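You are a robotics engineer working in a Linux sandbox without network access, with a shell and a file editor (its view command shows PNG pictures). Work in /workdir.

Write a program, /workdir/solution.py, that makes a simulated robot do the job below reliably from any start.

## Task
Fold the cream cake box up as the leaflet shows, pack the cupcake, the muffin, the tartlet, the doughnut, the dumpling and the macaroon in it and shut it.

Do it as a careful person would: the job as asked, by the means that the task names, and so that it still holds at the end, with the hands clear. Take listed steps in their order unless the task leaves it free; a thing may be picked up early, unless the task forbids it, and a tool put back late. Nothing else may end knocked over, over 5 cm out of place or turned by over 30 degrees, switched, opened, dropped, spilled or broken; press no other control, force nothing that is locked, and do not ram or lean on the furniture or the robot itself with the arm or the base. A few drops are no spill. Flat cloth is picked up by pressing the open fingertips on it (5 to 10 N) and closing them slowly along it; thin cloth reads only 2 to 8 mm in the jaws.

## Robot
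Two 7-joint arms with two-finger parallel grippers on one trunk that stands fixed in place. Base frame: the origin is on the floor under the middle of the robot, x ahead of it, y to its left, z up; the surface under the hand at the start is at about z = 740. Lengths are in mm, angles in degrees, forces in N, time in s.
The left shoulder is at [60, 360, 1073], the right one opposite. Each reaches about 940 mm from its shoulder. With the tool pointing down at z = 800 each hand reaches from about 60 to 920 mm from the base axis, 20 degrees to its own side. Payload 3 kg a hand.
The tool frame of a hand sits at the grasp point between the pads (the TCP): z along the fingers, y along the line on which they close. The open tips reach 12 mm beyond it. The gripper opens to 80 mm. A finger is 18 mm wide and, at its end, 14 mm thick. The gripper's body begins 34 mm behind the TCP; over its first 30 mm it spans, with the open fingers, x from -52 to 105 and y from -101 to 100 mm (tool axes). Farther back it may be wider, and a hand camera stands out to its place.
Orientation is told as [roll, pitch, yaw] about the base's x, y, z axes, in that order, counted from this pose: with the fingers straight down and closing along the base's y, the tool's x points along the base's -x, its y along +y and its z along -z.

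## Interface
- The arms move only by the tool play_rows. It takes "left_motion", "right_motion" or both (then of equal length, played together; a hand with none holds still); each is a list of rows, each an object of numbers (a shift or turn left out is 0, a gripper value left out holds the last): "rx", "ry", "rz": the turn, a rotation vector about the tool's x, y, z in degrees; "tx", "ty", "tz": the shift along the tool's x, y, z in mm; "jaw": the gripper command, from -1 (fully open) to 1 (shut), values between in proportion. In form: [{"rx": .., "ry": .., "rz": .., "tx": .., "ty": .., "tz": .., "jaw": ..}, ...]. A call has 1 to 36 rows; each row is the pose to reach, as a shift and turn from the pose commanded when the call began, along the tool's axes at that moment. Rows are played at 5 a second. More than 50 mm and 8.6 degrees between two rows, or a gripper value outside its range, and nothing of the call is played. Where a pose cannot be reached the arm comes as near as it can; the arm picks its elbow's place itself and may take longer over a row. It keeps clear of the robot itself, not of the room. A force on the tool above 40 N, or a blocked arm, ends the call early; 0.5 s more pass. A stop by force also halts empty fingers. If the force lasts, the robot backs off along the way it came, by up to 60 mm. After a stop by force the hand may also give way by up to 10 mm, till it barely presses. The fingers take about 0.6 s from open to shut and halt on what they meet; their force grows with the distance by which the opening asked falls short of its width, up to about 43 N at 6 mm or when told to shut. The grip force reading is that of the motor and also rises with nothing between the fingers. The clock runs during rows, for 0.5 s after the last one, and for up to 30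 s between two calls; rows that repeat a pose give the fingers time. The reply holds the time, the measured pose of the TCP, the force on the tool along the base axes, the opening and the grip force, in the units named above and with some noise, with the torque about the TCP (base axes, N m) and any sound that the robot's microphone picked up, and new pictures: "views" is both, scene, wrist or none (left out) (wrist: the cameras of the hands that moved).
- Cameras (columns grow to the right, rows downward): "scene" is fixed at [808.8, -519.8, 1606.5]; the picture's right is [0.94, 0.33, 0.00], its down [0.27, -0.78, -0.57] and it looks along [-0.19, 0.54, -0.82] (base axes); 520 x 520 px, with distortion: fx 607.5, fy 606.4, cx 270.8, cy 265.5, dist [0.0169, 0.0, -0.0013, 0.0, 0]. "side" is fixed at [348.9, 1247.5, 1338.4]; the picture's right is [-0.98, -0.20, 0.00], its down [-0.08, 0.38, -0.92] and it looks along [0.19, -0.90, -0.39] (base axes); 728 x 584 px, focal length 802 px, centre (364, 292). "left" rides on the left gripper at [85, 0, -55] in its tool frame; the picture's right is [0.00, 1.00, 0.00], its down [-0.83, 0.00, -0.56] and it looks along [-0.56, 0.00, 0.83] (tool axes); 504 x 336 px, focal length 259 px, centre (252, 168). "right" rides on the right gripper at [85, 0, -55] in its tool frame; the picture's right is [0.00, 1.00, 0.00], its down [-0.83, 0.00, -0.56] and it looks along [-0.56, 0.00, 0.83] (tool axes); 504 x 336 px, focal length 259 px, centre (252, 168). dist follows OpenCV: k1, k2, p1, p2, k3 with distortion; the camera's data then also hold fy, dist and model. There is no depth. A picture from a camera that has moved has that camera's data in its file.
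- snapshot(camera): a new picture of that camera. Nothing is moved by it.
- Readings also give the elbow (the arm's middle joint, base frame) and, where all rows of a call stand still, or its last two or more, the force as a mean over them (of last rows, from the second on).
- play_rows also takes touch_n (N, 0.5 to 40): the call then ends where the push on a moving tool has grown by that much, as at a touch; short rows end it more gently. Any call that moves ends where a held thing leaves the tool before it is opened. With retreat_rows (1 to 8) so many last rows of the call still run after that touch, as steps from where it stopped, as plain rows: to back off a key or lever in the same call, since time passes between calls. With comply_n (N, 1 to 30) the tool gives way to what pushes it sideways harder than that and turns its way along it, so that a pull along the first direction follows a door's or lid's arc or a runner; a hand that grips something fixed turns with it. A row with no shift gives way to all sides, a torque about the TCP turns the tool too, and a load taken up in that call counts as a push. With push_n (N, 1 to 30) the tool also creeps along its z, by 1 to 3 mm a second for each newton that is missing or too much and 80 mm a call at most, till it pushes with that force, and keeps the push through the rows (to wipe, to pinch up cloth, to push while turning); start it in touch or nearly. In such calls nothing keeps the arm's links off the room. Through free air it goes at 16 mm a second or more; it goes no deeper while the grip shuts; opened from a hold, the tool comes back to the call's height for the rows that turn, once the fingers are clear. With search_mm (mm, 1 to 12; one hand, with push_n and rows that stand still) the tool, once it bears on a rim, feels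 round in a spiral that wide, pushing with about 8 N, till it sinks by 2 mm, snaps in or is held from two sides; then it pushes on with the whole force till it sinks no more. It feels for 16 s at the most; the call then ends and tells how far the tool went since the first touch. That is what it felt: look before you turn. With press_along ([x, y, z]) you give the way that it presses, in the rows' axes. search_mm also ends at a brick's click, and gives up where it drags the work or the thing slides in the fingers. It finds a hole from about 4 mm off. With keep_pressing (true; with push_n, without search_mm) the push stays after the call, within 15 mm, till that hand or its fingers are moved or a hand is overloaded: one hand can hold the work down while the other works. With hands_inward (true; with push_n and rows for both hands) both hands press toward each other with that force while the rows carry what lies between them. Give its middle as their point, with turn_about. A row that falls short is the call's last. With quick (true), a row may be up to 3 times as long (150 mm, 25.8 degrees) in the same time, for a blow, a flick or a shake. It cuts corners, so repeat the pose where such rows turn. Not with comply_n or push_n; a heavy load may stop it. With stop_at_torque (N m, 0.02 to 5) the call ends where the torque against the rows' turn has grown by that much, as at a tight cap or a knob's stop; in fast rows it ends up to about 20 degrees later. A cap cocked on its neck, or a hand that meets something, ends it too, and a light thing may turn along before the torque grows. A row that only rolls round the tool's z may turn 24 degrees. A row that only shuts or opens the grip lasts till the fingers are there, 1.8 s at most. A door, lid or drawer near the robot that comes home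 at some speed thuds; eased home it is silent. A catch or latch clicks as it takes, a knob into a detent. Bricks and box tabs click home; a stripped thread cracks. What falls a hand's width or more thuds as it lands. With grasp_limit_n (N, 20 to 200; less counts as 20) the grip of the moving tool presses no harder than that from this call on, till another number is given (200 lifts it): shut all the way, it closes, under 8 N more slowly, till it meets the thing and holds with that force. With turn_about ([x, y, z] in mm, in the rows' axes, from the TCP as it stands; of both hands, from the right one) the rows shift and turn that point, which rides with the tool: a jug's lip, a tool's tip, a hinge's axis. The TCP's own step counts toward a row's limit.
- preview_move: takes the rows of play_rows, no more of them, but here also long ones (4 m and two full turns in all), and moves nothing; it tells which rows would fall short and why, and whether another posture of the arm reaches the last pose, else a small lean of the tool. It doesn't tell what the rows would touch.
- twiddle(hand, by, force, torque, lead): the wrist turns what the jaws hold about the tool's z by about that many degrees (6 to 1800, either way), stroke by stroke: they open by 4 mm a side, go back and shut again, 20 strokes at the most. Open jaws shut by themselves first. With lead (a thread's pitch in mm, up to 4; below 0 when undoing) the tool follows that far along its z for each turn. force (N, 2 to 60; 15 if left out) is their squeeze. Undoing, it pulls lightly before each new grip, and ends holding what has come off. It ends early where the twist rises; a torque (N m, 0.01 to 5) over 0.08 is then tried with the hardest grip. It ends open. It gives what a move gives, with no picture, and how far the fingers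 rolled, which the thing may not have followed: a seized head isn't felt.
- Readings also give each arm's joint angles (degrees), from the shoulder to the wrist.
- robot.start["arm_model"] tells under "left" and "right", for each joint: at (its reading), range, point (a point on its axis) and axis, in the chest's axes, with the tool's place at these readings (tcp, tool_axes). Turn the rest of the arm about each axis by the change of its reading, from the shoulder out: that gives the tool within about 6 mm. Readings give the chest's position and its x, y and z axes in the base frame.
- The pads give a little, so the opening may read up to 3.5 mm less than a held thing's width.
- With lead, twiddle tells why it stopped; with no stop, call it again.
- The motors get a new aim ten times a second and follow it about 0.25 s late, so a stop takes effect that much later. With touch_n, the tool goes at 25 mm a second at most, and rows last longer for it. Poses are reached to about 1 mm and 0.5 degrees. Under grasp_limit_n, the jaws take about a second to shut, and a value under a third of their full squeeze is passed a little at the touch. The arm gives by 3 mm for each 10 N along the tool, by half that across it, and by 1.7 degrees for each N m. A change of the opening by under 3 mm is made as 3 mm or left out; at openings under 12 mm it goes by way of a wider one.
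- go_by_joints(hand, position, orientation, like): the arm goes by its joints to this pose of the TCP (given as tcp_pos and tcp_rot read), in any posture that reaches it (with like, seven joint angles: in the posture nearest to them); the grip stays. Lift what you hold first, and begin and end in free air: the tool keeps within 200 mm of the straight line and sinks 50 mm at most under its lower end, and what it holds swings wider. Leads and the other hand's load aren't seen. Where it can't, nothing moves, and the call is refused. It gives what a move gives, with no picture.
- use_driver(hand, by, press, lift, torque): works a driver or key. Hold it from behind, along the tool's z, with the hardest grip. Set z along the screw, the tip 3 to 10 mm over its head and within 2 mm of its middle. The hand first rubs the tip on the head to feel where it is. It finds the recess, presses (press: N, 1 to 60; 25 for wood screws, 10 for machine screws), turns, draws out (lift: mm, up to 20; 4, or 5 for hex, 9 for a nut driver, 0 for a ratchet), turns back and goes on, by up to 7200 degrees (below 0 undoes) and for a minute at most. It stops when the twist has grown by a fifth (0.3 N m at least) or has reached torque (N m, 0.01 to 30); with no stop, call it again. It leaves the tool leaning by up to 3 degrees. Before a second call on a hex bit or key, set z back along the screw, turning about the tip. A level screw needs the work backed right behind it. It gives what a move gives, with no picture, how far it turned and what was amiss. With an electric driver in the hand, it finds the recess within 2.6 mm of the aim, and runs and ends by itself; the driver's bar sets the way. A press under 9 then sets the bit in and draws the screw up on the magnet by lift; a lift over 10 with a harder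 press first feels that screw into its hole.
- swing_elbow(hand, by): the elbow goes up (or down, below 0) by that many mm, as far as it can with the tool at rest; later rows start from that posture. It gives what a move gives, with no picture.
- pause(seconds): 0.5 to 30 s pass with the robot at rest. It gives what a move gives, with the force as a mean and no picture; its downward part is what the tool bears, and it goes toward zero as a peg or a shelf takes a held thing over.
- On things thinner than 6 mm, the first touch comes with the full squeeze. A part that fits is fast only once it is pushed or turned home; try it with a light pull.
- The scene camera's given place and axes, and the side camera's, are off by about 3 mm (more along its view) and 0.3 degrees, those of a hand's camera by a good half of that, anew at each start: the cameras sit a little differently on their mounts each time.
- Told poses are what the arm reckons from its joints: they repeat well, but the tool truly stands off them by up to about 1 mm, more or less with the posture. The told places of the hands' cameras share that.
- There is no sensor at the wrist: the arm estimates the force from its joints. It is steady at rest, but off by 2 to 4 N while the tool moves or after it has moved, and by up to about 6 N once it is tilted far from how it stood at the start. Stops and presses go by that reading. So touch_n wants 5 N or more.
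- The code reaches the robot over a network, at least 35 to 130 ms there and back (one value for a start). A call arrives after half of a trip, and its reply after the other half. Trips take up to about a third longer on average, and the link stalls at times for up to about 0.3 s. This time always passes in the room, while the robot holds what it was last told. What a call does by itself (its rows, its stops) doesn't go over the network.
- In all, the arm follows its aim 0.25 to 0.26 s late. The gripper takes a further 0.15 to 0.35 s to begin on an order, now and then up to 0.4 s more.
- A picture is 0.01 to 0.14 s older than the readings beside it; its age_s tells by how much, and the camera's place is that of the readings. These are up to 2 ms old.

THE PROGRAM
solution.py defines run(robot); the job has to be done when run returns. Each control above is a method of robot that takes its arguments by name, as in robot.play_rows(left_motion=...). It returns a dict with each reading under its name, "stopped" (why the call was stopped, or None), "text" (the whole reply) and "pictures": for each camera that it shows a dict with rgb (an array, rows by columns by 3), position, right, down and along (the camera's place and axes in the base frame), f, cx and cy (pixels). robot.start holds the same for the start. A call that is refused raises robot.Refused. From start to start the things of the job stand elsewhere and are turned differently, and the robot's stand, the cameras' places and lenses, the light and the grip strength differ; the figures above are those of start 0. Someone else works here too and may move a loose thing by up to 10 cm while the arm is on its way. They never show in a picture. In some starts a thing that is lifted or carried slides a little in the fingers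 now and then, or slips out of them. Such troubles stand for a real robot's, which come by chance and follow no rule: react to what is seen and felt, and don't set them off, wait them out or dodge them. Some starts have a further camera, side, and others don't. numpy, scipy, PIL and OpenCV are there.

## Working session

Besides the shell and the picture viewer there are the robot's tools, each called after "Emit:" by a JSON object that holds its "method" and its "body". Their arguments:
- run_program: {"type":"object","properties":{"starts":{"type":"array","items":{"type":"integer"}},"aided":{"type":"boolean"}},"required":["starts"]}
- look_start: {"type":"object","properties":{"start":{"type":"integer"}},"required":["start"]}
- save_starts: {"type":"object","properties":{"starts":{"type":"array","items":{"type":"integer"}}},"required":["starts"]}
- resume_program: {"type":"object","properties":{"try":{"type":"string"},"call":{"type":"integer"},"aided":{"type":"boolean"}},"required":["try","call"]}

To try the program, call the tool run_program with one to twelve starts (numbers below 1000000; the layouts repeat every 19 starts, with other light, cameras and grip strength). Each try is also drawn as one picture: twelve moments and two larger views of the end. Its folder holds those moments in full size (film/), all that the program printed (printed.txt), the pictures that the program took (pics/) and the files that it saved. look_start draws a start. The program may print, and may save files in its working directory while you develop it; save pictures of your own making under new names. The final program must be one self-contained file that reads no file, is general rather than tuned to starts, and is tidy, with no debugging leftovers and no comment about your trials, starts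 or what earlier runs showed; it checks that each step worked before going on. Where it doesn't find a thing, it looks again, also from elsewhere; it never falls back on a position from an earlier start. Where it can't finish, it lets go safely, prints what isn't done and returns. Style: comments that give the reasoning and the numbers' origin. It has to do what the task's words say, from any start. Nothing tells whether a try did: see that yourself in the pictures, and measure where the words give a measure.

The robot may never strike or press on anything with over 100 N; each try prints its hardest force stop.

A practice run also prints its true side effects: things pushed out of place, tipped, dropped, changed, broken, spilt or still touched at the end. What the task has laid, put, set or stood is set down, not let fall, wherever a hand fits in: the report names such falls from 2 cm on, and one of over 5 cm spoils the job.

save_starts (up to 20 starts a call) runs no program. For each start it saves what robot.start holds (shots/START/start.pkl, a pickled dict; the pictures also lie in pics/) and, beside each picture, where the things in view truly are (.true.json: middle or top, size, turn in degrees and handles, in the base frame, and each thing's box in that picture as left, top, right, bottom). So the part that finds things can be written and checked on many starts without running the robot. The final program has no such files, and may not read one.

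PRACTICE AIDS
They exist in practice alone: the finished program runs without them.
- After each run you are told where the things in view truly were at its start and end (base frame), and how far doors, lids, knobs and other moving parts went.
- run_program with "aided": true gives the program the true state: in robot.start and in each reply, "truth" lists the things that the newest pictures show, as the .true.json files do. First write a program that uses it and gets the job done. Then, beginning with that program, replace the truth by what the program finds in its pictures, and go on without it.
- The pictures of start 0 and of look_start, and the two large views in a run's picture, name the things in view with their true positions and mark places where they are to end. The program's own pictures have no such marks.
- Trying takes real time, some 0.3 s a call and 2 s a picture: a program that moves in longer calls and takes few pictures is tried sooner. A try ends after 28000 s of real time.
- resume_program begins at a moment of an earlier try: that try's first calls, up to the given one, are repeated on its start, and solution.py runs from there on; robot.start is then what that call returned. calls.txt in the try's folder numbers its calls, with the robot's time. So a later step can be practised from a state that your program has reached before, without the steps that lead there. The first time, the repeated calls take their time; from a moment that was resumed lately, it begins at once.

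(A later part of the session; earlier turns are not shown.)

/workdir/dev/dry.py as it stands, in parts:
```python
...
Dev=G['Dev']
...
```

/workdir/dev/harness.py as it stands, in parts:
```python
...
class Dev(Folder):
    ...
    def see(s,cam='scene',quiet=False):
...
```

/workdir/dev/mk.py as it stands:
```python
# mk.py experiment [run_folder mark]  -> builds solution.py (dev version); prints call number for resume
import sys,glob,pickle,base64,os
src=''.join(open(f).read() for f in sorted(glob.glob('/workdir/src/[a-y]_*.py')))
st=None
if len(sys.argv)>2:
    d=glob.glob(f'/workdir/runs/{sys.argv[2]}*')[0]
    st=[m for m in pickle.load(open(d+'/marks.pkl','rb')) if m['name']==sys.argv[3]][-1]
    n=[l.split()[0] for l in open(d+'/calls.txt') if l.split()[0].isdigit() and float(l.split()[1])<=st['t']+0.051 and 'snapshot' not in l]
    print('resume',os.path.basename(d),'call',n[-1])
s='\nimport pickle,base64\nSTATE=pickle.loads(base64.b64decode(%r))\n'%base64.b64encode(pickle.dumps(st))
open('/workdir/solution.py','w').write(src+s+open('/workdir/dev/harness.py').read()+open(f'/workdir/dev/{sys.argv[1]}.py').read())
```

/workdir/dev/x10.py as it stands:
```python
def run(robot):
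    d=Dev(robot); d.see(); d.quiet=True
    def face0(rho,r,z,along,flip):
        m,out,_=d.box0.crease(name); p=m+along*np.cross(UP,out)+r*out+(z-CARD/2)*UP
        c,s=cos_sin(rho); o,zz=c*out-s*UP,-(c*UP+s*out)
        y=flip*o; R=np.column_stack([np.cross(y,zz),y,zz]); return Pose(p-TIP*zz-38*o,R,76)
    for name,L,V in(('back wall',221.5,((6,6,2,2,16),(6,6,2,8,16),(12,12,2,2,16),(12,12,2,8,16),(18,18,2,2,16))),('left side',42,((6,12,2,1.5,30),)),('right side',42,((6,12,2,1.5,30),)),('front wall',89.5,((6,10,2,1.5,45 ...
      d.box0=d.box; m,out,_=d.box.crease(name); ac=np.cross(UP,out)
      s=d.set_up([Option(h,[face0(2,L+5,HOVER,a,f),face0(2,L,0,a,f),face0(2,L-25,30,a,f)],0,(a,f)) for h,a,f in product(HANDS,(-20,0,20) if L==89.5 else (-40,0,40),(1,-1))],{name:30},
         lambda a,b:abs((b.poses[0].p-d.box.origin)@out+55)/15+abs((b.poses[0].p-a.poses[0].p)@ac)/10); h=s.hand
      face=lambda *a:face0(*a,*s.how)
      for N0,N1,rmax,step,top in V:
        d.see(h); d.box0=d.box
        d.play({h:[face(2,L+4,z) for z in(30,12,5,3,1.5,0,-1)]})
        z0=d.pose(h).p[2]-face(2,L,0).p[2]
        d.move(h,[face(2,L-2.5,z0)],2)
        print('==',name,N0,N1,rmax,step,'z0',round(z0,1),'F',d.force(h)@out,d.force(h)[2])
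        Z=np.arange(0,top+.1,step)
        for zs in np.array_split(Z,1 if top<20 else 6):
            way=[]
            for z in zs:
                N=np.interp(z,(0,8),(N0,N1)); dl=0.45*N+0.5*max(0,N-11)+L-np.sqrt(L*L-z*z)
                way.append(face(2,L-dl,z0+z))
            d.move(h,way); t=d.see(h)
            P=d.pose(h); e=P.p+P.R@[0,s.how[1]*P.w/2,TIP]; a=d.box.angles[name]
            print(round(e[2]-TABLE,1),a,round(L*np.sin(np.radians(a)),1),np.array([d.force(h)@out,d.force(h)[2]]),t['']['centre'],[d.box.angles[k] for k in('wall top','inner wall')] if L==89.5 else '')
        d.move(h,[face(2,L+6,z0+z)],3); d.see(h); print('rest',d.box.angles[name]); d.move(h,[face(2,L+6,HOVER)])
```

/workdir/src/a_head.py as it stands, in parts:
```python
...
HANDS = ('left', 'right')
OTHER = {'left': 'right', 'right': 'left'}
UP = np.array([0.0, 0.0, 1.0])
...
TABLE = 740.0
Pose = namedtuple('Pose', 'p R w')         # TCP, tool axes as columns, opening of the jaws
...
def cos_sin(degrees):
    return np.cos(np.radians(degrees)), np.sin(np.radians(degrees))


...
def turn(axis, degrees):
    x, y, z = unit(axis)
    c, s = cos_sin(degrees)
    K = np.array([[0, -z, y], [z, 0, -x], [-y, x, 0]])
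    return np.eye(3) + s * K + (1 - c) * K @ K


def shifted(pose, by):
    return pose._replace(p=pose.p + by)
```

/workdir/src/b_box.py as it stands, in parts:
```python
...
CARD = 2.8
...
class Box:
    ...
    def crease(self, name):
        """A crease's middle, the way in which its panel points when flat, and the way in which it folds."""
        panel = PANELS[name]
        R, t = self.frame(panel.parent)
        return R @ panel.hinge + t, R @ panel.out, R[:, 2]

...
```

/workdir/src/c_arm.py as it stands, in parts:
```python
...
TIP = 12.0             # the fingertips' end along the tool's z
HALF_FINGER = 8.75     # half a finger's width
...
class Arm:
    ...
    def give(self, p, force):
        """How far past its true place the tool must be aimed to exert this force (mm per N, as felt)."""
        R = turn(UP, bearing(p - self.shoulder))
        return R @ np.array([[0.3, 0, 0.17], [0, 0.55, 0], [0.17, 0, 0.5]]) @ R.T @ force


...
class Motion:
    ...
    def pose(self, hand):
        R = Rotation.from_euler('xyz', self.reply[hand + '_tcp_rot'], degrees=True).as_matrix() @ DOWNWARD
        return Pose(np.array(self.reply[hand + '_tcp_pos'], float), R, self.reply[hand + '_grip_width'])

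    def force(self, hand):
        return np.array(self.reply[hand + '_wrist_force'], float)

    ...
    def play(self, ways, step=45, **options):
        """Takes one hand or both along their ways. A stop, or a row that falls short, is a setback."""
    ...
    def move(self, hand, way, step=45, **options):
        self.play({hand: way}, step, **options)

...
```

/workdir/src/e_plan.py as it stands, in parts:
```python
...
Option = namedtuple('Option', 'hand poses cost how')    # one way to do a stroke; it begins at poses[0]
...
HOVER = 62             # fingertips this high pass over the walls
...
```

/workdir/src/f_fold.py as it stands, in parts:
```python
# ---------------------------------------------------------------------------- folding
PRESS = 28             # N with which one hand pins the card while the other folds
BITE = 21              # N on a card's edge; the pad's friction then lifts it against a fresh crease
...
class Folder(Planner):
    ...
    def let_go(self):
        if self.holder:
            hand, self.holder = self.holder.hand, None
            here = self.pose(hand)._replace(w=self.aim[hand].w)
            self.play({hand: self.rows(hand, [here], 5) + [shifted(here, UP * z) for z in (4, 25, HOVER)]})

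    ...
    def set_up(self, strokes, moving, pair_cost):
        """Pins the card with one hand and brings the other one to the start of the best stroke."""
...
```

Emit:
{"method": "run_program", "body": {"starts": [0], "aided": true}}

```text
start 0: the program crashed; ended at 45 s after 40 calls; force stops 1, the hardest at 40 N; side effects: order box is still touched; picture: runs/055_start0/film.png
truly, at the start (base frame, mm): cream cake box middle [572.0, 117.0, 741.0], turned 1.0 degrees; cupcake middle [590.0, -228.0, 754.0], turned -3.0 degrees; cream cake box inside top [572.0, 119.0, 743.0], turned 1.0 degrees; muffin middle [720.0, -254.0, 755.0], turned -153.0 degrees; tartlet middle [611.0, -96.0, 752.0], turned 5.0 degrees; doughnut middle [448.0, -168.0, 754.0], turned 89.0 degrees; dumpling middle [528.0, -154.0, 755.0], turned -11.0 degrees; macaroon middle [733.0, -76.0, 755.0], turned 81.0 degrees; cream cake box left side middle [452.0, 115.0, 741.0], turned to 0.0 degrees (shut 90.0, open 0.0); cream cake box back wall middle [570.0, 215.0, 741.0], turned to -0.0 degrees (shut 90.0, open 0.0); cream cake box left back ear middle [450.0, 212.0, 741.0], turned to 0.0 degrees (shut 90.0, open 0.0); cream cake box front wall middle [574.0, 19.0, 741.0], turned to -0.0 degrees (shut 90.0, open 0.0); cream cake box left front ear middle [454.0, 14.0, 741.0], turned to -0.0 degrees (shut 90.0, open 0.0); cream cake box lid middle [569.0, 308.0, 741.0], turned to 0.0 degrees (shut 90.0, open 0.0); cream cake box left lid wing middle [458.0, 309.0, 741.0], turned to 0.0 degrees (shut 90.0, open 0.0); cream cake box wall top middle [575.0, -6.0, 741.0], turned to -0.0 degrees (shut 90.0, open 0.0)
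truly, at the end (base frame, mm): cream cake box middle [573.0, 107.0, 741.0], turned 1.0 degrees; cupcake middle [590.0, -228.0, 754.0], turned -3.0 degrees; cream cake box inside top [573.0, 109.0, 743.0], turned 1.0 degrees; muffin middle [720.0, -254.0, 755.0], turned -153.0 degrees; tartlet middle [611.0, -96.0, 752.0], turned 5.0 degrees; doughnut middle [448.0, -168.0, 754.0], turned 89.0 degrees; dumpling middle [528.0, -154.0, 755.0], turned -11.0 degrees; macaroon middle [733.0, -76.0, 755.0], turned 81.0 degrees; cream cake box lid flap middle [569.0, 387.0, 742.0], turned to 0.0 degrees (shut 90.0, open 0.0); cream cake box front wall middle [575.0, 9.0, 742.0], turned to 0.0 degrees (shut 90.0, open 0.0); cream cake box lid middle [570.0, 299.0, 741.0], turned to 0.0 degrees (shut 90.0, open 0.0); cream cake box wall top middle [575.0, -16.0, 742.0], turned to -0.0 degrees (shut 90.0, open 0.0); cream cake box inner wall middle [576.0, -40.0, 742.0], turned to -0.0 degrees (shut 90.0, open 0.0); cream cake box left side middle [453.0, 106.0, 742.0], turned to 0.1 degrees (shut 90.0, open 0.0); cream cake box left lid wing middle [460.0, 300.0, 742.0], turned to 0.1 degrees (shut 90.0, open 0.0); cream cake box right side middle [694.0, 109.0, 742.0], turned to 0.1 degrees (shut 90.0, open 0.0)
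truly, parts that move: cream cake box left side turns from 90 (shut) to 0 (open) degrees: 0 at the start, 0 to 0.1 on the way, 0.1 at the end; cream cake box back wall turns from 90 (shut) to 0 (open) degrees: -0 at the start, -0 to -0 on the way, -0 at the end; cream cake box left back ear turns from 90 (shut) to 0 (open) degrees: 0 at the start, 0 to 0 on the way, 0 at the end; cream cake box front wall turns from 90 (shut) to 0 (open) degrees: -0 at the start, -0 to -0 on the way, 0 at the end; cream cake box left front ear turns from 90 (shut) to 0 (open) degrees: -0 at the start, -0 to -0 on the way, 0 at the end; cream cake box lid turns from 90 (shut) to 0 (open) degrees: 0 at the start, 0 to 3.2 on the way, 0 at the end; cream cake box left lid wing turns from 90 (shut) to 0 (open) degrees: 0 at the start, 0 to 0.1 on the way, 0.1 at the end; cream cake box wall top turns from 90 (shut) to 0 (open) degrees: -0 at the start, -0 to -0 on the way, -0 at the end
   SEE scene {} [[572.0, 117.0, 741.0], 1.0, 0] 10
  PAIR ('left', 0, 0) [0, 1] hold ('right', 0, 0) (0, -52) 1.0 s
== back wall 6 6 2 2 z0 0.9 F 6.006067133513261 0.1
16.7 -0.0 -0.0 [ 6.3 -1.6] [572.0, 117.0, 741.0] 
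rest -0.0
== back wall 6 6 2 8 z0 0.7 F 4.594063675788214 0.7
17.5 -0.0 -0.0 [6.7 0.5] [572.0, 117.0, 741.0] 
rest -0.0
== back wall 12 12 2 2 z0 0.8 F 5.632306665106629 2.5
17.3 -0.0 -0.0 [12.7  0. ] [573.0, 116.0, 741.0] 
rest -0.0
== back wall 12 12 2 8 z0 0.8 F 4.894017984335132 1.3
17.9 -0.0 -0.0 [10.2 -0.6] [573.0, 116.0, 741.0] 
rest -0.0
== back wall 18 18 2 2 z0 0.7 F 5.593911370944606 1.7
  TXT ['stopped in row 3 (right hand): the force on the tool passed its limit at 40 N (the readings are from after the stop); the comman
Traceback (most recent call last):
  File "solution.py", line 782, in run
    d.move(h,way); t=d.see(h)
    ~~~~~~^^^^^^^
  File "solution.py", line 331, in move
    self.play({hand: way}, step, **options)
    ~~~~~~~~~^^^^^^^^^^^^^^^^^^^^^^^^^^^^^^
  File "solution.py", line 745, in play
    try: super().play(rows,step,**k)
         ~~~~~~~~~~~~^^^^^^^^^^^^^^^
  File "solution.py", line 328, in play
    raise Setback(trouble)
<run_path>.Setback: stopped in row 3 (right hand): the force on the tool passed its limit at 40 N (the readings are from after the stop); the commanded pose is now the measured one
```

```bash
cd /workdir
sed -i 's/^PRESS = 28 /PRESS = 20 /' src/f_fold.py
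python3 - <<'E'
p='/workdir/dev/x10.py'; s=open(p).read()
a=s.index("    for name,L,V in"); b=s.index("      d.box0=d.box; m")
s=s[:a]+"    for name,L,V in(('left side',42,((5,7,2,2,30),)),('right side',42,((5,7,2,2,30),)),('front wall',89.5,((5,5,2,3,45),)),('lid flap',34.5,((5,8,2,2,26),))):\n"+s[b:]
s=s.replace("1 if top<20 else 6","5").replace("d.force(h)@out,d.force(h)[2])\n","round(d.force(h)@out,1))\n").replace("if L==89.5 else '')","if L==89.5 else d.box.angles['lid'])")
open(p,'w').write(s)
E
python3 dev/mk.py x10; python3 dev/dry.py 0 2>&1 | grep  "PAIR\|GIVE\|Err"
```

```text
  PAIR ('left', -90, 0) [40, -1] hold ('right', -60, 35) (80, -52) 1.7 s
  PAIR ('right', 90, 0) [0, -1] hold ('left', 0, -17) (-80, 18) 1.4 s
  PAIR ('right', 0, 0) [0, -1] hold ('left', 30, 35) (0, 52) 2.4 s
  PAIR ('left', 0, 0) [0, 1] hold ('right', 0, 0) (0, -52) 1.8 s
```

Emit:
{"method": "run_program", "body": {"starts": [0], "aided": true}}

```text
start 0: the program crashed; ended at 22 s after 16 calls; force stops 1, the hardest at 40 N; side effects: order box is still touched; picture: runs/056_start0/film.png
truly, at the start (base frame, mm): cream cake box middle [572.0, 117.0, 741.0], turned 1.0 degrees; cupcake middle [590.0, -228.0, 754.0], turned -3.0 degrees; cream cake box inside top [572.0, 119.0, 743.0], turned 1.0 degrees; muffin middle [720.0, -254.0, 755.0], turned -153.0 degrees; tartlet middle [611.0, -96.0, 752.0], turned 5.0 degrees; doughnut middle [448.0, -168.0, 754.0], turned 89.0 degrees; dumpling middle [528.0, -154.0, 755.0], turned -11.0 degrees; macaroon middle [733.0, -76.0, 755.0], turned 81.0 degrees; cream cake box left side middle [452.0, 115.0, 741.0], turned to 0.0 degrees (shut 90.0, open 0.0); cream cake box back wall middle [570.0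, 215.0, 741.0], turned to -0.0 degrees (shut 90.0, open 0.0); cream cake box left back ear middle [450.0, 212.0, 741.0], turned to 0.0 degrees (shut 90.0, open 0.0); cream cake box front wall middle [574.0, 19.0, 741.0], turned to -0.0 degrees (shut 90.0, open 0.0); cream cake box left front ear middle [454.0, 14.0, 741.0], turned to -0.0 degrees (shut 90.0, open 0.0); cream cake box lid middle [569.0, 308.0, 741.0], turned to 0.0 degrees (shut 90.0, open 0.0); cream cake box left lid wing middle [458.0, 309.0, 741.0], turned to 0.0 degrees (shut 90.0, open 0.0); cream cake box wall top middle [575.0, -6.0, 741.0], turned to -0.0 degrees (shut 90.0, open 0.0)
truly, at the end (base frame, mm): cream cake box middle [576.0, 116.0, 741.0], turned 1.0 degrees; cupcake middle [590.0, -228.0, 754.0], turned -3.0 degrees; cream cake box inside top [576.0, 118.0, 743.0], turned 1.0 degrees; muffin middle [720.0, -254.0, 755.0], turned -153.0 degrees; tartlet middle [611.0, -96.0, 752.0], turned 5.0 degrees; doughnut middle [448.0, -168.0, 754.0], turned 89.0 degrees; dumpling middle [528.0, -154.0, 755.0], turned -11.0 degrees; macaroon middle [733.0, -76.0, 755.0], turned 81.0 degrees; cream cake box left side middle [456.0, 115.0, 744.0], turned to 7.0 degrees (shut 90.0, open 0.0); cream cake box right front ear middle [697.0, 17.0, 742.0], turned to 0.1 degrees (shut 90.0, open 0.0); cream cake box right side middle [697.0, 117.0, 742.0], turned to 1.3 degrees (shut 90.0, open 0.0); cream cake box left front ear middle [457.0, 15.0, 744.0], turned to -0.1 degrees (shut 90.0, open 0.0); cream cake box front wall middle [577.0, 18.0, 742.0], turned to 0.6 degrees (shut 90.0, open 0.0); cream cake box wall top middle [577.0, -7.0, 742.0], turned to -0.0 degrees (shut 90.0, open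 0.0); cream cake box inner wall middle [577.0, -31.0, 742.0], turned to -0.0 degrees (shut 90.0, open 0.0); cream cake box left back ear middle [455.0, 213.0, 744.0], turned to -0.1 degrees (shut 90.0, open 0.0)
truly, parts that move: cream cake box left side turns from 90 (shut) to 0 (open) degrees: 0 at the start, 0 to 12 on the way, 7 at the end; cream cake box back wall turns from 90 (shut) to 0 (open) degrees: -0 at the start, -0 to -0 on the way, -0 at the end; cream cake box left back ear turns from 90 (shut) to 0 (open) degrees: 0 at the start, -0.1 to 0 on the way, -0.1 at the end; cream cake box front wall turns from 90 (shut) to 0 (open) degrees: -0 at the start, -0 to 0.6 on the way, 0.6 at the end; cream cake box left front ear turns from 90 (shut) to 0 (open) degrees: -0 at the start, -0.1 to -0 on the way, -0.1 at the end; cream cake box lid turns from 90 (shut) to 0 (open) degrees: 0 at the start, 0 to 0 on the way, 0 at the end; cream cake box left lid wing turns from 90 (shut) to 0 (open) degrees: 0 at the start, 0 to 0 on the way, 0 at the end; cream cake box wall top turns from 90 (shut) to 0 (open) degrees: -0 at the start, -0 to -0 on the way, -0 at the end
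   SEE scene {} [[572.0, 117.0, 741.0], 1.0, 0] 10
  PAIR ('left', -90, 0) [40, -1] hold ('right', -60, 35) (80, -52) 1.8 s
== left side 5 7 2 2 z0 0.8 F 7.4
5.8 5.0 3.7 [6.  0.5] [573.0, 117.0, 742.0] 0.0
11.3 6.7 4.9 [5.9 1.5] [573.0, 117.0, 744.0] 0.0
16.8 8.4 6.1 [ 8.7 -0.3] [574.0, 117.0, 745.0] 0.0
23.0 12.0 8.7 [12.7  0.9] [575.0, 117.0, 747.0] 0.0
  TXT ['stopped in row 3 (right hand): the force on the tool passed its limit at 40 N (the readings are from after the stop); the comman
Traceback (most recent call last):
  File "solution.py", line 782, in run
    d.move(h,way); t=d.see(h)
    ~~~~~~^^^^^^^
  File "solution.py", line 331, in move
    self.play({hand: way}, step, **options)
    ~~~~~~~~~^^^^^^^^^^^^^^^^^^^^^^^^^^^^^^
  File "solution.py", line 745, in play
    try: super().play(rows,step,**k)
         ~~~~~~~~~~~~^^^^^^^^^^^^^^^
  File "solution.py", line 328, in play
    raise Setback(trouble)
<run_path>.Setback: stopped in row 3 (right hand): the force on the tool passed its limit at 40 N (the readings are from after the stop); the commanded pose is now the measured one
```

```bash
cd /workdir && cat > dev/x10.py <<'E'
def run(robot):
    d=Dev(robot); d.see(); d.quiet=True
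    def face0(rho,r,z,along,flip):
        m,out,_=d.box0.crease(name); p=m+along*np.cross(UP,out)+r*out+(z-CARD/2)*UP
        c,s=cos_sin(rho); o,zz=c*out-s*UP,-(c*UP+s*out)
        y=flip*o; R=np.column_stack([np.cross(y,zz),y,zz]); return Pose(p-TIP*zz-38*o,R,76)
    for name,L,N0,N1,step,top in(('left side',42,6,10,2,30),('right side',42,6,10,2,30),('front wall',89.5,5,6,3,45),('lid flap',34.5,6,11,2,26)):
      try:
        d.see(); d.box0=d.box; m,out,_=d.box.crease(name); ac=np.cross(UP,out)
        s=d.set_up([Option(h,[face0(2,L+5,HOVER,a,f),face0(2,L,0,a,f),face0(-11,L-20,30,a,f)],0,(a,f)) for h,a,f in product(HANDS,(-20,0,20) if L==89.5 else (-40,0,40),(1,-1))],{name:30},
         lambda a,b:abs((b.poses[0].p-d.box.origin)@out+55)/15+abs((b.poses[0].p-a.poses[0].p)@ac)/10); h=s.hand
        face=lambda *a:face0(*a,*s.how)
        d.see(h); d.box0=d.box
        d.play({h:[face(2,L+4,z) for z in(30,12,5,3,1.5,0,-1)]})
        z0=d.pose(h).p[2]-face(2,L,0).p[2]
        d.move(h,[face(2,L-2.5,z0)],2)
        print('==',name,N0,N1,step,'z0',round(z0,1),'F',round(d.force(h)@out,1))
        Z=np.arange(0,top+.1,step)
        for zs in np.array_split(Z,8):
            way=[]
            for z in zs:
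                N=np.interp(z,(0,8),(N0,N1)); dl=0.45*N+0.5*max(0,N-8)+L-np.sqrt(L*L-z*z)
                rho=-np.clip(np.degrees((z-CARD-1.5)/90),-2,11 if L<76 else -2)
                way.append(face(rho,L-dl,z0+z))
            d.move(h,way); t=d.see(h)
            P=d.pose(h); e=P.p+P.R@[0,s.how[1]*P.w/2,TIP]; a=d.box.angles[name]
            print(round(e[2]-TABLE,1),a,round(L*np.sin(np.radians(a)),1),np.array([d.force(h)@out,d.force(h)[2]]),t['']['centre'][2],d.force(OTHER[h]),[d.box.angles[k] for k in('wall top','inner wall')] if L==89.5 else '')
        d.move(h,[face(2,L+6,z0+z)],3); d.see(h); print('rest',d.box.angles[name]); d.move(h,[face(2,L+6,HOVER)])
      except Setback as e:
        print(e); d.let_go()
E
python3 dev/mk.py x10; python3 dev/dry.py 0 2>&1 | grep  "PAIR\|GIVE\|Err"
```

```text
  PAIR ('left', -90, 0) [-40, -1] hold ('right', 90, -17) (55, -52) 2.5 s
  PAIR ('right', 90, 0) [0, -1] hold ('left', -30, -17) (-80, 52) 1.8 s
  PAIR ('right', 180, 0) [0, 1] hold ('left', -90, 0) (0, 100) 2.1 s
  PAIR ('left', 0, 0) [0, 1] hold ('right', 180, 0) (0, -52) 1.6 s
```

Emit:
{"method": "run_program", "body": {"starts": [0], "aided": true}}

```text
start 0: the program ran to its end; ended at 106 s after 108 calls; force stops 0; side effects: order box is still touched; picture: runs/057_start0/film.png
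truly, at the start (base frame, mm): cream cake box middle [572.0, 117.0, 741.0], turned 1.0 degrees; cupcake middle [590.0, -228.0, 754.0], turned -3.0 degrees; cream cake box inside top [572.0, 119.0, 743.0], turned 1.0 degrees; muffin middle [720.0, -254.0, 755.0], turned -153.0 degrees; tartlet middle [611.0, -96.0, 752.0], turned 5.0 degrees; doughnut middle [448.0, -168.0, 754.0], turned 89.0 degrees; dumpling middle [528.0, -154.0, 755.0], turned -11.0 degrees; macaroon middle [733.0, -76.0, 755.0], turned 81.0 degrees; cream cake box left side middle [452.0, 115.0, 741.0], turned to 0.0 degrees (shut 90.0, open 0.0); cream cake box back wall middle [570.0, 215.0, 741.0], turned to -0.0 degrees (shut 90.0, open 0.0); cream cake box left back ear middle [450.0, 212.0, 741.0], turned to 0.0 degrees (shut 90.0, open 0.0); cream cake box front wall middle [574.0, 19.0, 741.0], turned to -0.0 degrees (shut 90.0, open 0.0); cream cake box left front ear middle [454.0, 14.0, 741.0], turned to -0.0 degrees (shut 90.0, open 0.0); cream cake box lid middle [569.0, 308.0, 741.0], turned to 0.0 degrees (shut 90.0, open 0.0); cream cake box left lid wing middle [458.0, 309.0, 741.0], turned to 0.0 degrees (shut 90.0, open 0.0); cream cake box wall top middle [575.0, -6.0, 741.0], turned to -0.0 degrees (shut 90.0, open 0.0)
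truly, at the end (base frame, mm): cream cake box middle [572.0, 115.0, 741.0], turned -1.0 degrees; cupcake middle [590.0, -228.0, 754.0], turned -3.0 degrees; cream cake box inside top [572.0, 117.0, 743.0], turned -1.0 degrees; muffin middle [720.0, -254.0, 755.0], turned -153.0 degrees; tartlet middle [611.0, -96.0, 752.0], turned 5.0 degrees; doughnut middle [448.0, -168.0, 754.0], turned 89.0 degrees; dumpling middle [528.0, -154.0, 755.0], turned -11.0 degrees; macaroon middle [733.0, -76.0, 755.0], turned 81.0 degrees; cream cake box front wall middle [570.0, 17.0, 742.0], turned to 0.4 degrees (shut 90.0, open 0.0); cream cake box wall top middle [570.0, -8.0, 742.0], turned to -0.4 degrees (shut 90.0, open 0.0); cream cake box lid flap middle [577.0, 395.0, 742.0], turned to -0.0 degrees (shut 90.0, open 0.0); cream cake box inner wall middle [569.0, -32.0, 742.0], turned to -0.5 degrees (shut 90.0, open 0.0); cream cake box lid middle [575.0, 306.0, 742.0], turned to -0.0 degrees (shut 90.0, open 0.0); cream cake box right front ear middle [690.0, 13.0, 742.0], turned to 0.0 degrees (shut 90.0, open 0.0); cream cake box left front ear middle [450.0, 17.0, 742.0], turned to -0.0 degrees (shut 90.0, open 0.0); cream cake box right side middle [692.0, 113.0, 742.0], turned to 0.0 degrees (shut 90.0, open 0.0)
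truly, parts that move: cream cake box left side turns from 90 (shut) to 0 (open) degrees: 0 at the start, 0 to 6.1 on the way, 0.2 at the end; cream cake box back wall turns from 90 (shut) to 0 (open) degrees: -0 at the start, -0 to 2.8 on the way, 0.5 at the end; cream cake box left back ear turns from 90 (shut) to 0 (open) degrees: 0 at the start, 0 to 2.6 on the way, 1.4 at the end; cream cake box front wall turns from 90 (shut) to 0 (open) degrees: -0 at the start, -0.7 to 11.4 on the way, 0.4 at the end; cream cake box left front ear turns from 90 (shut) to 0 (open) degrees: -0 at the start, -0 to -0 on the way, -0 at the end; cream cake box lid turns from 90 (shut) to 0 (open) degrees: 0 at the start, -0.1 to 2.1 on the way, -0 at the end; cream cake box left lid wing turns from 90 (shut) to 0 (open) degrees: 0 at the start, 0 to 0 on the way, 0 at the end; cream cake box wall top turns from 90 (shut) to 0 (open) degrees: -0 at the start, -0.8 to 9.1 on the way, -0.4 at the end
   SEE scene {} [[572.0, 117.0, 741.0], 1.0, 0] 10
  PAIR ('left', -90, 0) [-40, -1] hold ('right', 90, -17) (55, -52) 2.5 s
== left side 6 10 2 z0 0.8 F 6.7
2.1 1.6 1.2 [3.8 1.4] 741.0 [ 1.6  0.  16.9] 
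5.8 6.1 4.5 [6.9 0.5] 741.0 [ 2.  -1.  16.7] 
10.6 0.2 0.1 [0.2 1.1] 741.0 [ 2.4 -1.1 16.6] 
15.7 0.2 0.1 [-0.3 -0.3] 741.0 [ 2.5 -0.8 16.7] 
18.7 0.2 0.1 [1.3 0.1] 741.0 [ 3.3  0.  15.4] 
23.1 0.2 0.1 [0.9 1. ] 741.0 [ 2.4 -0.6 16.6] 
27.0 0.2 0.1 [1.5 0.7] 741.0 [ 2.4 -0.9 16.5] 
31.3 0.2 0.1 [1.4 0.8] 741.0 [ 1.7 -1.  17.4] 
rest 0.2
  PAIR ('right', 90, 0) [0, -1] hold ('left', -30, -17) (-80, 52) 1.7 s
== right side 6 10 2 z0 -0.6 F 6.5
2.0 3.1 2.3 [8.3 1.3] 741.0 [-0.8 -0.6 23.2] 
5.0 7.2 5.3 [9.1 0. ] 741.0 [-1.2  1.4 23.7] 
8.9 -0.0 -0.0 [0.3 0.9] 741.0 [-1.8 -0.8 23.2] 
13.1 -0.0 -0.0 [0.5 0.5] 741.0 [-0.8 -0.7 22.6] 
17.5 -0.0 -0.0 [-0.5  0.5] 741.0 [-0.9 -0.4 22.9] 
22.0 -0.0 -0.0 [1.  2.2] 741.0 [ 0.  -0.8 21.8] 
25.9 -0.0 -0.0 [0.7 0.8] 741.0 [-0.2 -0.5 21.7] 
29.5 -0.0 -0.0 [0.6 1.9] 741.0 [-1.7 -0.3 24.2] 
rest -0.0
  PAIR ('right', 180, 0) [0, 1] hold ('left', -90, -17) (0, 100) 2.0 s
== front wall 5 6 3 z0 0.2 F 6.5
2.3 0.2 0.3 [6.1 0.5] 742.0 [ 0.6 -2.  23.1] [0.0, -0.0]
7.4 0.9 1.4 [6.3 0.4] 743.0 [ 0.3 -1.9 23. ] [0.0, -0.0]
14.5 1.9 3.0 [6.3 0.1] 745.0 [ 0.5 -1.5 23.4] [0.3, -0.0]
20.2 3.6 5.6 [8.  0.2] 745.0 [ 0.  -0.5 23.6] [1.9, 1.4]
26.6 5.7 8.9 [8.1 0.4] 745.0 [ 0.2 -0.3 22.9] [4.0, 3.4]
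32.7 8.8 13.7 [8.1 0.1] 744.0 [-0.6 -0.2 22.7] [6.9, 6.0]
38.9 11.4 17.7 [7.7 0.6] 744.0 [-0.9  0.2 23.8] [9.1, 8.0]
45.3 -0.7 -1.1 [-0.5  0.1] 742.0 [-0.6 -0.2 23.3] [-0.8, -0.5]
rest -0.7
  PAIR ('left', 0, 0) [0, 1] hold ('right', 180, 0) (0, -52) 1.6 s
== lid flap 6 11 2 z0 -0.6 F 6.8
3.5 0.0 0.0 [6.1 1.3] 741.0 [-0.6 -2.6 21.2] 
7.3 3.0 1.8 [ 9.7 -0.3] 741.0 [-0.7 -2.7 19.9] 
11.6 7.0 4.2 [10.7  0.1] 741.0 [-2.  -3.6 20.6] 
15.2 -0.0 -0.0 [2.3 0.6] 741.0 [-2.3 -4.4 20. ] 
19.6 -0.0 -0.0 [-0.  -0.4] 741.0 [-2.1 -3.8 19.3] 
23.0 -0.0 -0.0 [1.1 1.6] 741.0 [-2.1 -3.8 19.7] 
25.2 -0.0 -0.0 [1.8 1.3] 741.0 [-2.6 -4.7 21. ] 
27.2 -0.0 -0.0 [-0.7  0. ] 741.0 [-2.3 -4.  20.2] 
rest -0.0
```

```bash
cd /workdir
cat > dev/x10.py <<'E'
def run(robot):
    d=Dev(robot); d.see(); d.quiet=True
    def face0(r,z,rho,psi,dl,along,flip):
        m,out,_=d.box0.crease(name); p=m+along*np.cross(UP,out)+r*out+(z-CARD/2)*UP
        c,s=cos_sin(rho); o,zz=c*out-s*UP,-(c*UP+s*out)
        y=flip*o; R=np.column_stack([np.cross(y,zz),y,zz])@turn([0,0,1],-flip*dl)@turn([0,1,0],psi)
        return Pose(p-R@[HALF_FINGER,flip*38,TIP],R,76)
    for name,L,N0,N1,step,top in(('left side',42,8,13,2,30),('right side',42,8,13,2,30),('front wall',89.5,7,9,5,56),('lid flap',34.5,8,16,2,26)):
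      try:
        d.see(); d.box0=d.box; m,out,_=d.box.crease(name); ac=np.cross(UP,out)
        s=d.set_up([Option(h,[face0(L+5,HOVER,2,0,10,a,f),face0(L,0,2,0,10,a,f),face0(L,11,6,25,0,a,f),face0(L-20,30,-8,25,0,a,f)],0,(a,f)) for h,a,f in product(HANDS,(-20,0,20) if L==89.5 else (-40,0,40),(1,-1))],{name:30},
         lambda a,b:abs((b.poses[0].p-d.box.origin)@out+70)/15+abs((b.poses[0].p-a.poses[0].p)@ac)/10); h=s.hand
        face=lambda *a:face0(*a,*s.how)
        d.see(h); d.box0=d.box
        d.play({h:[face(L+4,z,2,0,10) for z in(30,12,5,3,1.5,0,-1)]})
        z0=d.pose(h).p[2]-face(L,0,2,0,10).p[2]
        d.move(h,[face(L-2.5,z0,2,0,10)],2)
        print('==',name,N0,N1,step,'z0',round(z0,1),'F',round(d.force(h)@out,1))
        groups=[[(0,2,0,10),(2,2,0,10),(4,3,4,10)],[(6,4,10,10),(8,5,15,10),(10,6,20,10),(11,6,25,10)],[(11,6,25,5),(11,6,25,0),(11,6,25,-3)]]
        groups+=[[(11,4,25,-3),(11,2,25,-3),(11,0,25,-3)]]*(L<76)
        groups+=[[(z,-np.clip(np.degrees((z-11)/90),0,8) if L<76 else 6,25,-3) for z in zs] for zs in np.array_split(np.arange(11+step,top+1.1,step),4)]
        for gi,g in enumerate(groups):
            way=[]
            for z,*ang in g:
                N=N0 if gi<3 else np.interp(z,(5,15),(N0,N1)); dl=0.45*N+0.5*max(0,N-8)+L-np.sqrt(L*L-z*z)
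                way.append(face(L-dl,z0+z,*ang))
            d.move(h,way); t=d.see(h)
            P=d.pose(h); e=P.p+P.R@[HALF_FINGER,s.how[1]*P.w/2,TIP]; a=d.box.angles[name]
            print(round(e[2]-TABLE,1),a,round(L*np.sin(np.radians(a)),1),np.array([d.force(h)@out,d.force(h)[2]]),t['']['centre'][2],d.force(OTHER[h]),[d.box.angles[k] for k in('wall top','inner wall')] if L==89.5 else '')
        d.move(h,[face(L+6,z0+z,*ang)],3); d.see(h); print('rest',d.box.angles[name]); d.move(h,[face(L+6,HOVER+10,*ang)])
      except Setback as e:
        print(e); d.let_go()
E
python3 dev/mk.py x10; python3 dev/dry.py 0 2>&1 | grep  "PAIR\|GIVE\|Err\|room"
```

```text
  PAIR ('right', 100, 0) [0, 1] hold ('left', 30, 35) (80, 18) 3.5 s
  PAIR ('left', 80, 0) [40, -1] hold ('right', 30, -17) (-80, 18) 10.4 s
  PAIR ('right', 190, 0) [0, 1] hold ('left', 30, 20) (0, 100) 1.9 s
  PAIR ('left', 10, 0) [-40, 1] hold ('right', 180, 0) (55, -52) 1.7 s
```

Emit:
{"method": "run_program", "body": {"starts": [0], "aided": true}}

```text
start 0: the program ran to its end; ended at 141 s after 107 calls; force stops 0; side effects: order box is still touched; picture: runs/058_start0/film.png
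truly, at the start (base frame, mm): cream cake box middle [572.0, 117.0, 741.0], turned 1.0 degrees; cupcake middle [590.0, -228.0, 754.0], turned -3.0 degrees; cream cake box inside top [572.0, 119.0, 743.0], turned 1.0 degrees; muffin middle [720.0, -254.0, 755.0], turned -153.0 degrees; tartlet middle [611.0, -96.0, 752.0], turned 5.0 degrees; doughnut middle [448.0, -168.0, 754.0], turned 89.0 degrees; dumpling middle [528.0, -154.0, 755.0], turned -11.0 degrees; macaroon middle [733.0, -76.0, 755.0], turned 81.0 degrees; cream cake box left side middle [452.0, 115.0, 741.0], turned to 0.0 degrees (shut 90.0, open 0.0); cream cake box back wall middle [570.0, 215.0, 741.0], turned to -0.0 degrees (shut 90.0, open 0.0); cream cake box left back ear middle [450.0, 212.0, 741.0], turned to 0.0 degrees (shut 90.0, open 0.0); cream cake box front wall middle [574.0, 19.0, 741.0], turned to -0.0 degrees (shut 90.0, open 0.0); cream cake box left front ear middle [454.0, 14.0, 741.0], turned to -0.0 degrees (shut 90.0, open 0.0); cream cake box lid middle [569.0, 308.0, 741.0], turned to 0.0 degrees (shut 90.0, open 0.0); cream cake box left lid wing middle [458.0, 309.0, 741.0], turned to 0.0 degrees (shut 90.0, open 0.0); cream cake box wall top middle [575.0, -6.0, 741.0], turned to -0.0 degrees (shut 90.0, open 0.0)
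truly, at the end (base frame, mm): cream cake box middle [573.0, 113.0, 741.0], turned 2.0 degrees; cupcake middle [590.0, -228.0, 754.0], turned -3.0 degrees; cream cake box inside top [573.0, 115.0, 743.0], turned 2.0 degrees; muffin middle [720.0, -254.0, 755.0], turned -153.0 degrees; tartlet middle [611.0, -96.0, 752.0], turned 5.0 degrees; doughnut middle [448.0, -168.0, 754.0], turned 89.0 degrees; dumpling middle [528.0, -154.0, 755.0], turned -11.0 degrees; macaroon middle [733.0, -76.0, 755.0], turned 81.0 degrees; cream cake box front wall middle [577.0, 15.0, 742.0], turned to 0.0 degrees (shut 90.0, open 0.0); cream cake box right front ear middle [698.0, 18.0, 742.0], turned to 0.0 degrees (shut 90.0, open 0.0); cream cake box lid flap middle [563.0, 391.0, 749.0], turned to 24.1 degrees (shut 90.0, open 0.0); cream cake box right side middle [694.0, 118.0, 742.0], turned to 0.0 degrees (shut 90.0, open 0.0); cream cake box wall top middle [578.0, -10.0, 742.0], turned to 0.1 degrees (shut 90.0, open 0.0); cream cake box inner wall middle [579.0, -34.0, 742.0], turned to -0.0 degrees (shut 90.0, open 0.0); cream cake box lid middle [566.0, 304.0, 742.0], turned to -0.0 degrees (shut 90.0, open 0.0); cream cake box right lid wing middle [677.0, 311.0, 742.0], turned to 0.0 degrees (shut 90.0, open 0.0)
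truly, parts that move: cream cake box left side turns from 90 (shut) to 0 (open) degrees: 0 at the start, 0 to 4 on the way, 0 at the end; cream cake box back wall turns from 90 (shut) to 0 (open) degrees: -0 at the start, -0 to 0.5 on the way, -0 at the end; cream cake box left back ear turns from 90 (shut) to 0 (open) degrees: 0 at the start, 0 to 1.4 on the way, 1.4 at the end; cream cake box front wall turns from 90 (shut) to 0 (open) degrees: -0 at the start, -0.1 to 1.5 on the way, 0 at the end; cream cake box left front ear turns from 90 (shut) to 0 (open) degrees: -0 at the start, -0 to -0 on the way, 0 at the end; cream cake box lid turns from 90 (shut) to 0 (open) degrees: 0 at the start, 0 to 1.9 on the way, -0 at the end; cream cake box left lid wing turns from 90 (shut) to 0 (open) degrees: 0 at the start, 0 to 0 on the way, 0 at the end; cream cake box wall top turns from 90 (shut) to 0 (open) degrees: -0 at the start, -0 to 0.3 on the way, 0.1 at the end
   SEE scene {} [[572.0, 117.0, 741.0], 1.0, 0] 10
  PAIR ('right', 100, 0) [0, 1] hold ('left', 30, 35) (80, 18) 3.4 s
== left side 8 13 2 z0 -0.0 F 7.6
3.1 4.0 2.9 [ 7.5 -0.1] 741.0 [ 1.   0.7 20.4] 
11.3 0.5 0.4 [-0.7  1. ] 741.0 [ 2.5 -0.3 19.7] 
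10.1 0.0 0.0 [-1.8  3. ] 741.0 [ 1.8 -0.1 20.2] 
10.5 -0.0 -0.0 [-1.1  1.4] 741.0 [ 1.9 -0.3 19.7] 
16.1 -0.0 -0.0 [0.5 1.4] 741.0 [ 1.6  0.1 20.6] 
22.6 -0.0 -0.0 [1.1 0.5] 741.0 [ 1.5 -0.3 20.2] 
26.7 -0.0 -0.0 [1.2 0.4] 741.0 [ 1.6  0.1 20.2] 
30.7 -0.0 -0.0 [ 0.7 -0.6] 741.0 [ 1.3  0.1 20.4] 
rest -0.0
  TXT ['right hand out of reach, approached as far as the arm can: row 1 (row 1: the arm would meet the other arm; short by 12.0 mm and 
a pose was out of reach
  PAIR ('left', 80, 0) [0, -1] hold ('right', 180, 20) (-80, -52) 31.1 s
== right side 8 13 2 z0 0.9 F 6.1
4.7 -0.0 -0.0 [-0.1  2.1] 741.0 [ 2.2  2.1 19.4] 
11.8 -0.0 -0.0 [0.7 1.7] 741.0 [ 1.9  2.1 20. ] 
12.2 -0.0 -0.0 [1.9 1.2] 741.0 [ 2.   1.9 19.7] 
12.5 -0.0 -0.0 [ 0.3 -0.3] 741.0 [ 1.6  1.8 20.1] 
17.9 -0.0 -0.0 [-1.2  0.3] 741.0 [ 2.1  1.9 19.8] 
24.1 -0.0 -0.0 [1.  0.9] 741.0 [ 1.7  1.6 20.1] 
28.2 -0.0 -0.0 [-0.4  0.2] 741.0 [ 1.9  1.8 19.9] 
31.8 -0.0 -0.0 [ 1.4 -0.4] 741.0 [ 1.6  1.8 20.6] 
rest -0.0
  PAIR ('right', 190, 0) [0, 1] hold ('left', 30, 20) (0, 100) 1.8 s
== front wall 7 9 5 z0 0.3 F 5.9
3.1 0.5 0.8 [5.5 0.1] 742.0 [-5.8  1.1 24.6] [0.3, 0.0]
10.0 0.5 0.8 [1.4 0.1] 741.0 [-4.2  0.6 24.5] [0.2, 0.0]
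11.6 -0.1 -0.2 [-1.4  0.6] 742.0 [-4.5  1.1 24.8] [0.1, -0.0]
26.1 -0.1 -0.2 [ 0.5 -0.8] 742.0 [-4.3  0.9 24.5] [0.1, -0.0]
35.8 -0.1 -0.2 [-0.5  0. ] 742.0 [-4.2  0.9 24.2] [0.1, -0.0]
46.5 -0.1 -0.2 [ 1.  -0.5] 742.0 [-4.2  0.9 24.6] [0.1, -0.0]
56.3 -0.1 -0.2 [1.1 0.5] 742.0 [-3.8  0.7 23.9] [0.1, -0.0]
rest -0.1
  PAIR ('left', 10, 0) [-40, 1] hold ('right', 180, 0) (55, -52) 2.2 s
== lid flap 8 16 2 z0 1.1 F 4.4
5.1 -0.0 -0.0 [ 5.8 -0.8] 741.0 [-1.3 -2.5 19.1] 
11.5 -0.0 -0.0 [6.7 1. ] 741.0 [-2.2 -3.6 19.7] 
11.5 -0.0 -0.0 [9.3 0.2] 741.0 [-1.3 -2.9 18.8] 
12.6 12.7 7.6 [12.6  2.6] 741.0 [-2.  -6.2 19.5] 
17.1 17.5 10.4 [16.5  1.2] 741.0 [-4.4 -8.8 19.8] 
21.2 26.2 15.2 [16.5  2.8] 741.0 [-3.4 -9.  20.2] 
25.4 43.4 23.7 [12.4  4.3] 741.0 [-2.9 -8.6 19.5] 
29.6 53.0 27.6 [12.1  4.6] 741.0 [-2.8 -8.5 19.5] 
rest 24.1
```

```bash
cd /workdir
cat > dev/x10.py <<'E'
def run(robot):
    d=Dev(robot); d.see(); d.quiet=True
    def face0(rho,r,z,along,flip):
        m,out,_=d.box0.crease(name); p=m+along*np.cross(UP,out)+r*out+(z-CARD/2)*UP
        c,s=cos_sin(rho); o,zz=c*out-s*UP,-(c*UP+s*out)
        y=flip*o; R=np.column_stack([np.cross(y,zz),y,zz]); return Pose(p-TIP*zz-38*o,R,76)
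    for name,L,N1,G in(('left side',42,15,((2,3.5,5,6.5,8),(9.5,11,12.5),(14,16,18,20),(23,26,29,32))),('right side',42,15,((2,3.5,5,6.5,8),(9.5,11,12.5),(14,16,18,20),(23,26,29,32))),
                       ('front wall',89.5,11,((2,5,9,14,20),(26,32,38),(44,50),(56,62))),('back wall',221.5,5,((2,5),(10,),(20,),(30,40),(60,80),(100,120)))):
      try:
        d.see(); d.box0=d.box; m,out,_=d.box.crease(name); ac=np.cross(UP,out)
        s=d.set_up([Option(h,[face0(2,L+5,HOVER,a,f),face0(2,L,0,a,f),face0(-11,L-20,30,a,f)],0,(a,f)) for h,a,f in product(HANDS,(-20,0,20) if L==89.5 else (-52,-18,18,52),(1,-1))],{name:30},
         lambda a,b:abs((b.poses[0].p-d.box.origin)@out+55)/30+abs((b.poses[0].p-a.poses[0].p)@ac)/10); h=s.hand; o=OTHER[h]
        face=lambda *a:face0(*a,*s.how)
        d.see(h); d.box0=d.box
        d.play({h:[face(2,L+4,z) for z in(30,12,5,3,1.5,0,-1)]})
        z0=d.pose(h).p[2]-face(2,L,0).p[2]; F0=d.force(h)@out
        d.move(h,[face(2,L-2.5,z0-0.5)],2); pinned=d.aim[o]
        for _ in range(3):
            miss=N1-(d.force(h)@out-F0)
            if miss<1.5: break
            d.play({k:[shifted(d.aim[k],d.arms[k].give(d.aim[k].p,f)+0.1*f)] for k,f in((h,-miss*out),(o,miss*out))},2.5)
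        lean=d.aim[h].p-face(2,L,0).p
        print('==',name,'z0',round(z0,1),'F',round(F0,1),round(d.force(h)@out,1))
        for zs in G:
            way=[]
            for z in zs:
                rho=-np.clip(np.degrees((z-CARD-1.5)/90),-2,11 if L<76 else -2)
                way.append(shifted(face(rho,np.sqrt(L*L-z*z),z),lean*(1 if L<100 else max(0,1-z/100))))
            d.move(h,way); d.see(); t=d.see(h)
            P=d.pose(h); e=P.p+P.R@[0,s.how[1]*P.w/2,TIP]; a=d.box.angles[name]
            print(round(e[2]-TABLE,1),a,np.array([d.force(h)@out,d.force(h)[2]]),t['']['centre'][2],[d.box.angles[k] for k in (('wall top','inner wall') if L<100 else ('lid','lid flap'))] if L>50 else '')
        d.move(h,[face(2,L+6,z0+z)],8); d.see(h); print('rest',d.box.angles[name]); d.move(h,[face(2,L+6,max(z,HOVER))])
      except Setback as e:
        print(e); d.let_go()
    print('real',time.time()-d.t0,time.strftime('%X',time.gmtime(d.t0)))
E
python3 dev/mk.py x10; python3 dev/dry.py 1 2 4 2>&1 | grep  "PAIR\|GIVE\|Err\|room"
```

```text
  PAIR ('left', -90, 0) [52, -1] hold ('right', -30, 35) (80, -18) 2.8 s
  PAIR ('right', 90, 0) [52, -1] hold ('left', -30, -17) (-80, 100) 2.4 s
  PAIR ('right', 0, 0) [0, -1] hold ('left', -90, 0) (0, 100) 2.4 s
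  PAIR ('left', 0, 0) [52, 1] hold ('right', 0, 0) (-55, -52) 1.5 s
  PAIR ('left', -90, 0) [-52, -1] hold ('right', 120, -17) (80, -18) 2.8 s
  PAIR ('right', 90, 0) [52, -1] hold ('left', -30, -17) (-80, 100) 2.4 s
  PAIR ('right', 180, 0) [0, 1] hold ('left', -90, 0) (0, 100) 2.7 s
  PAIR ('left', 0, 0) [52, 1] hold ('right', 180, 0) (-55, -52) 1.6 s
  PAIR ('left', -90, 0) [-18, -1] hold ('right', 120, -17) (80, -52) 2.8 s
  PAIR ('right', 90, 0) [-52, -1] hold ('left', -60, -17) (-80, 18) 1.9 s
  PAIR ('right', 180, 0) [0, 1] hold ('left', -90, 0) (0, 100) 2.6 s
  PAIR ('left', 0, 0) [52, 1] hold ('right', 180, 0) (-55, -52) 1.5 s
```

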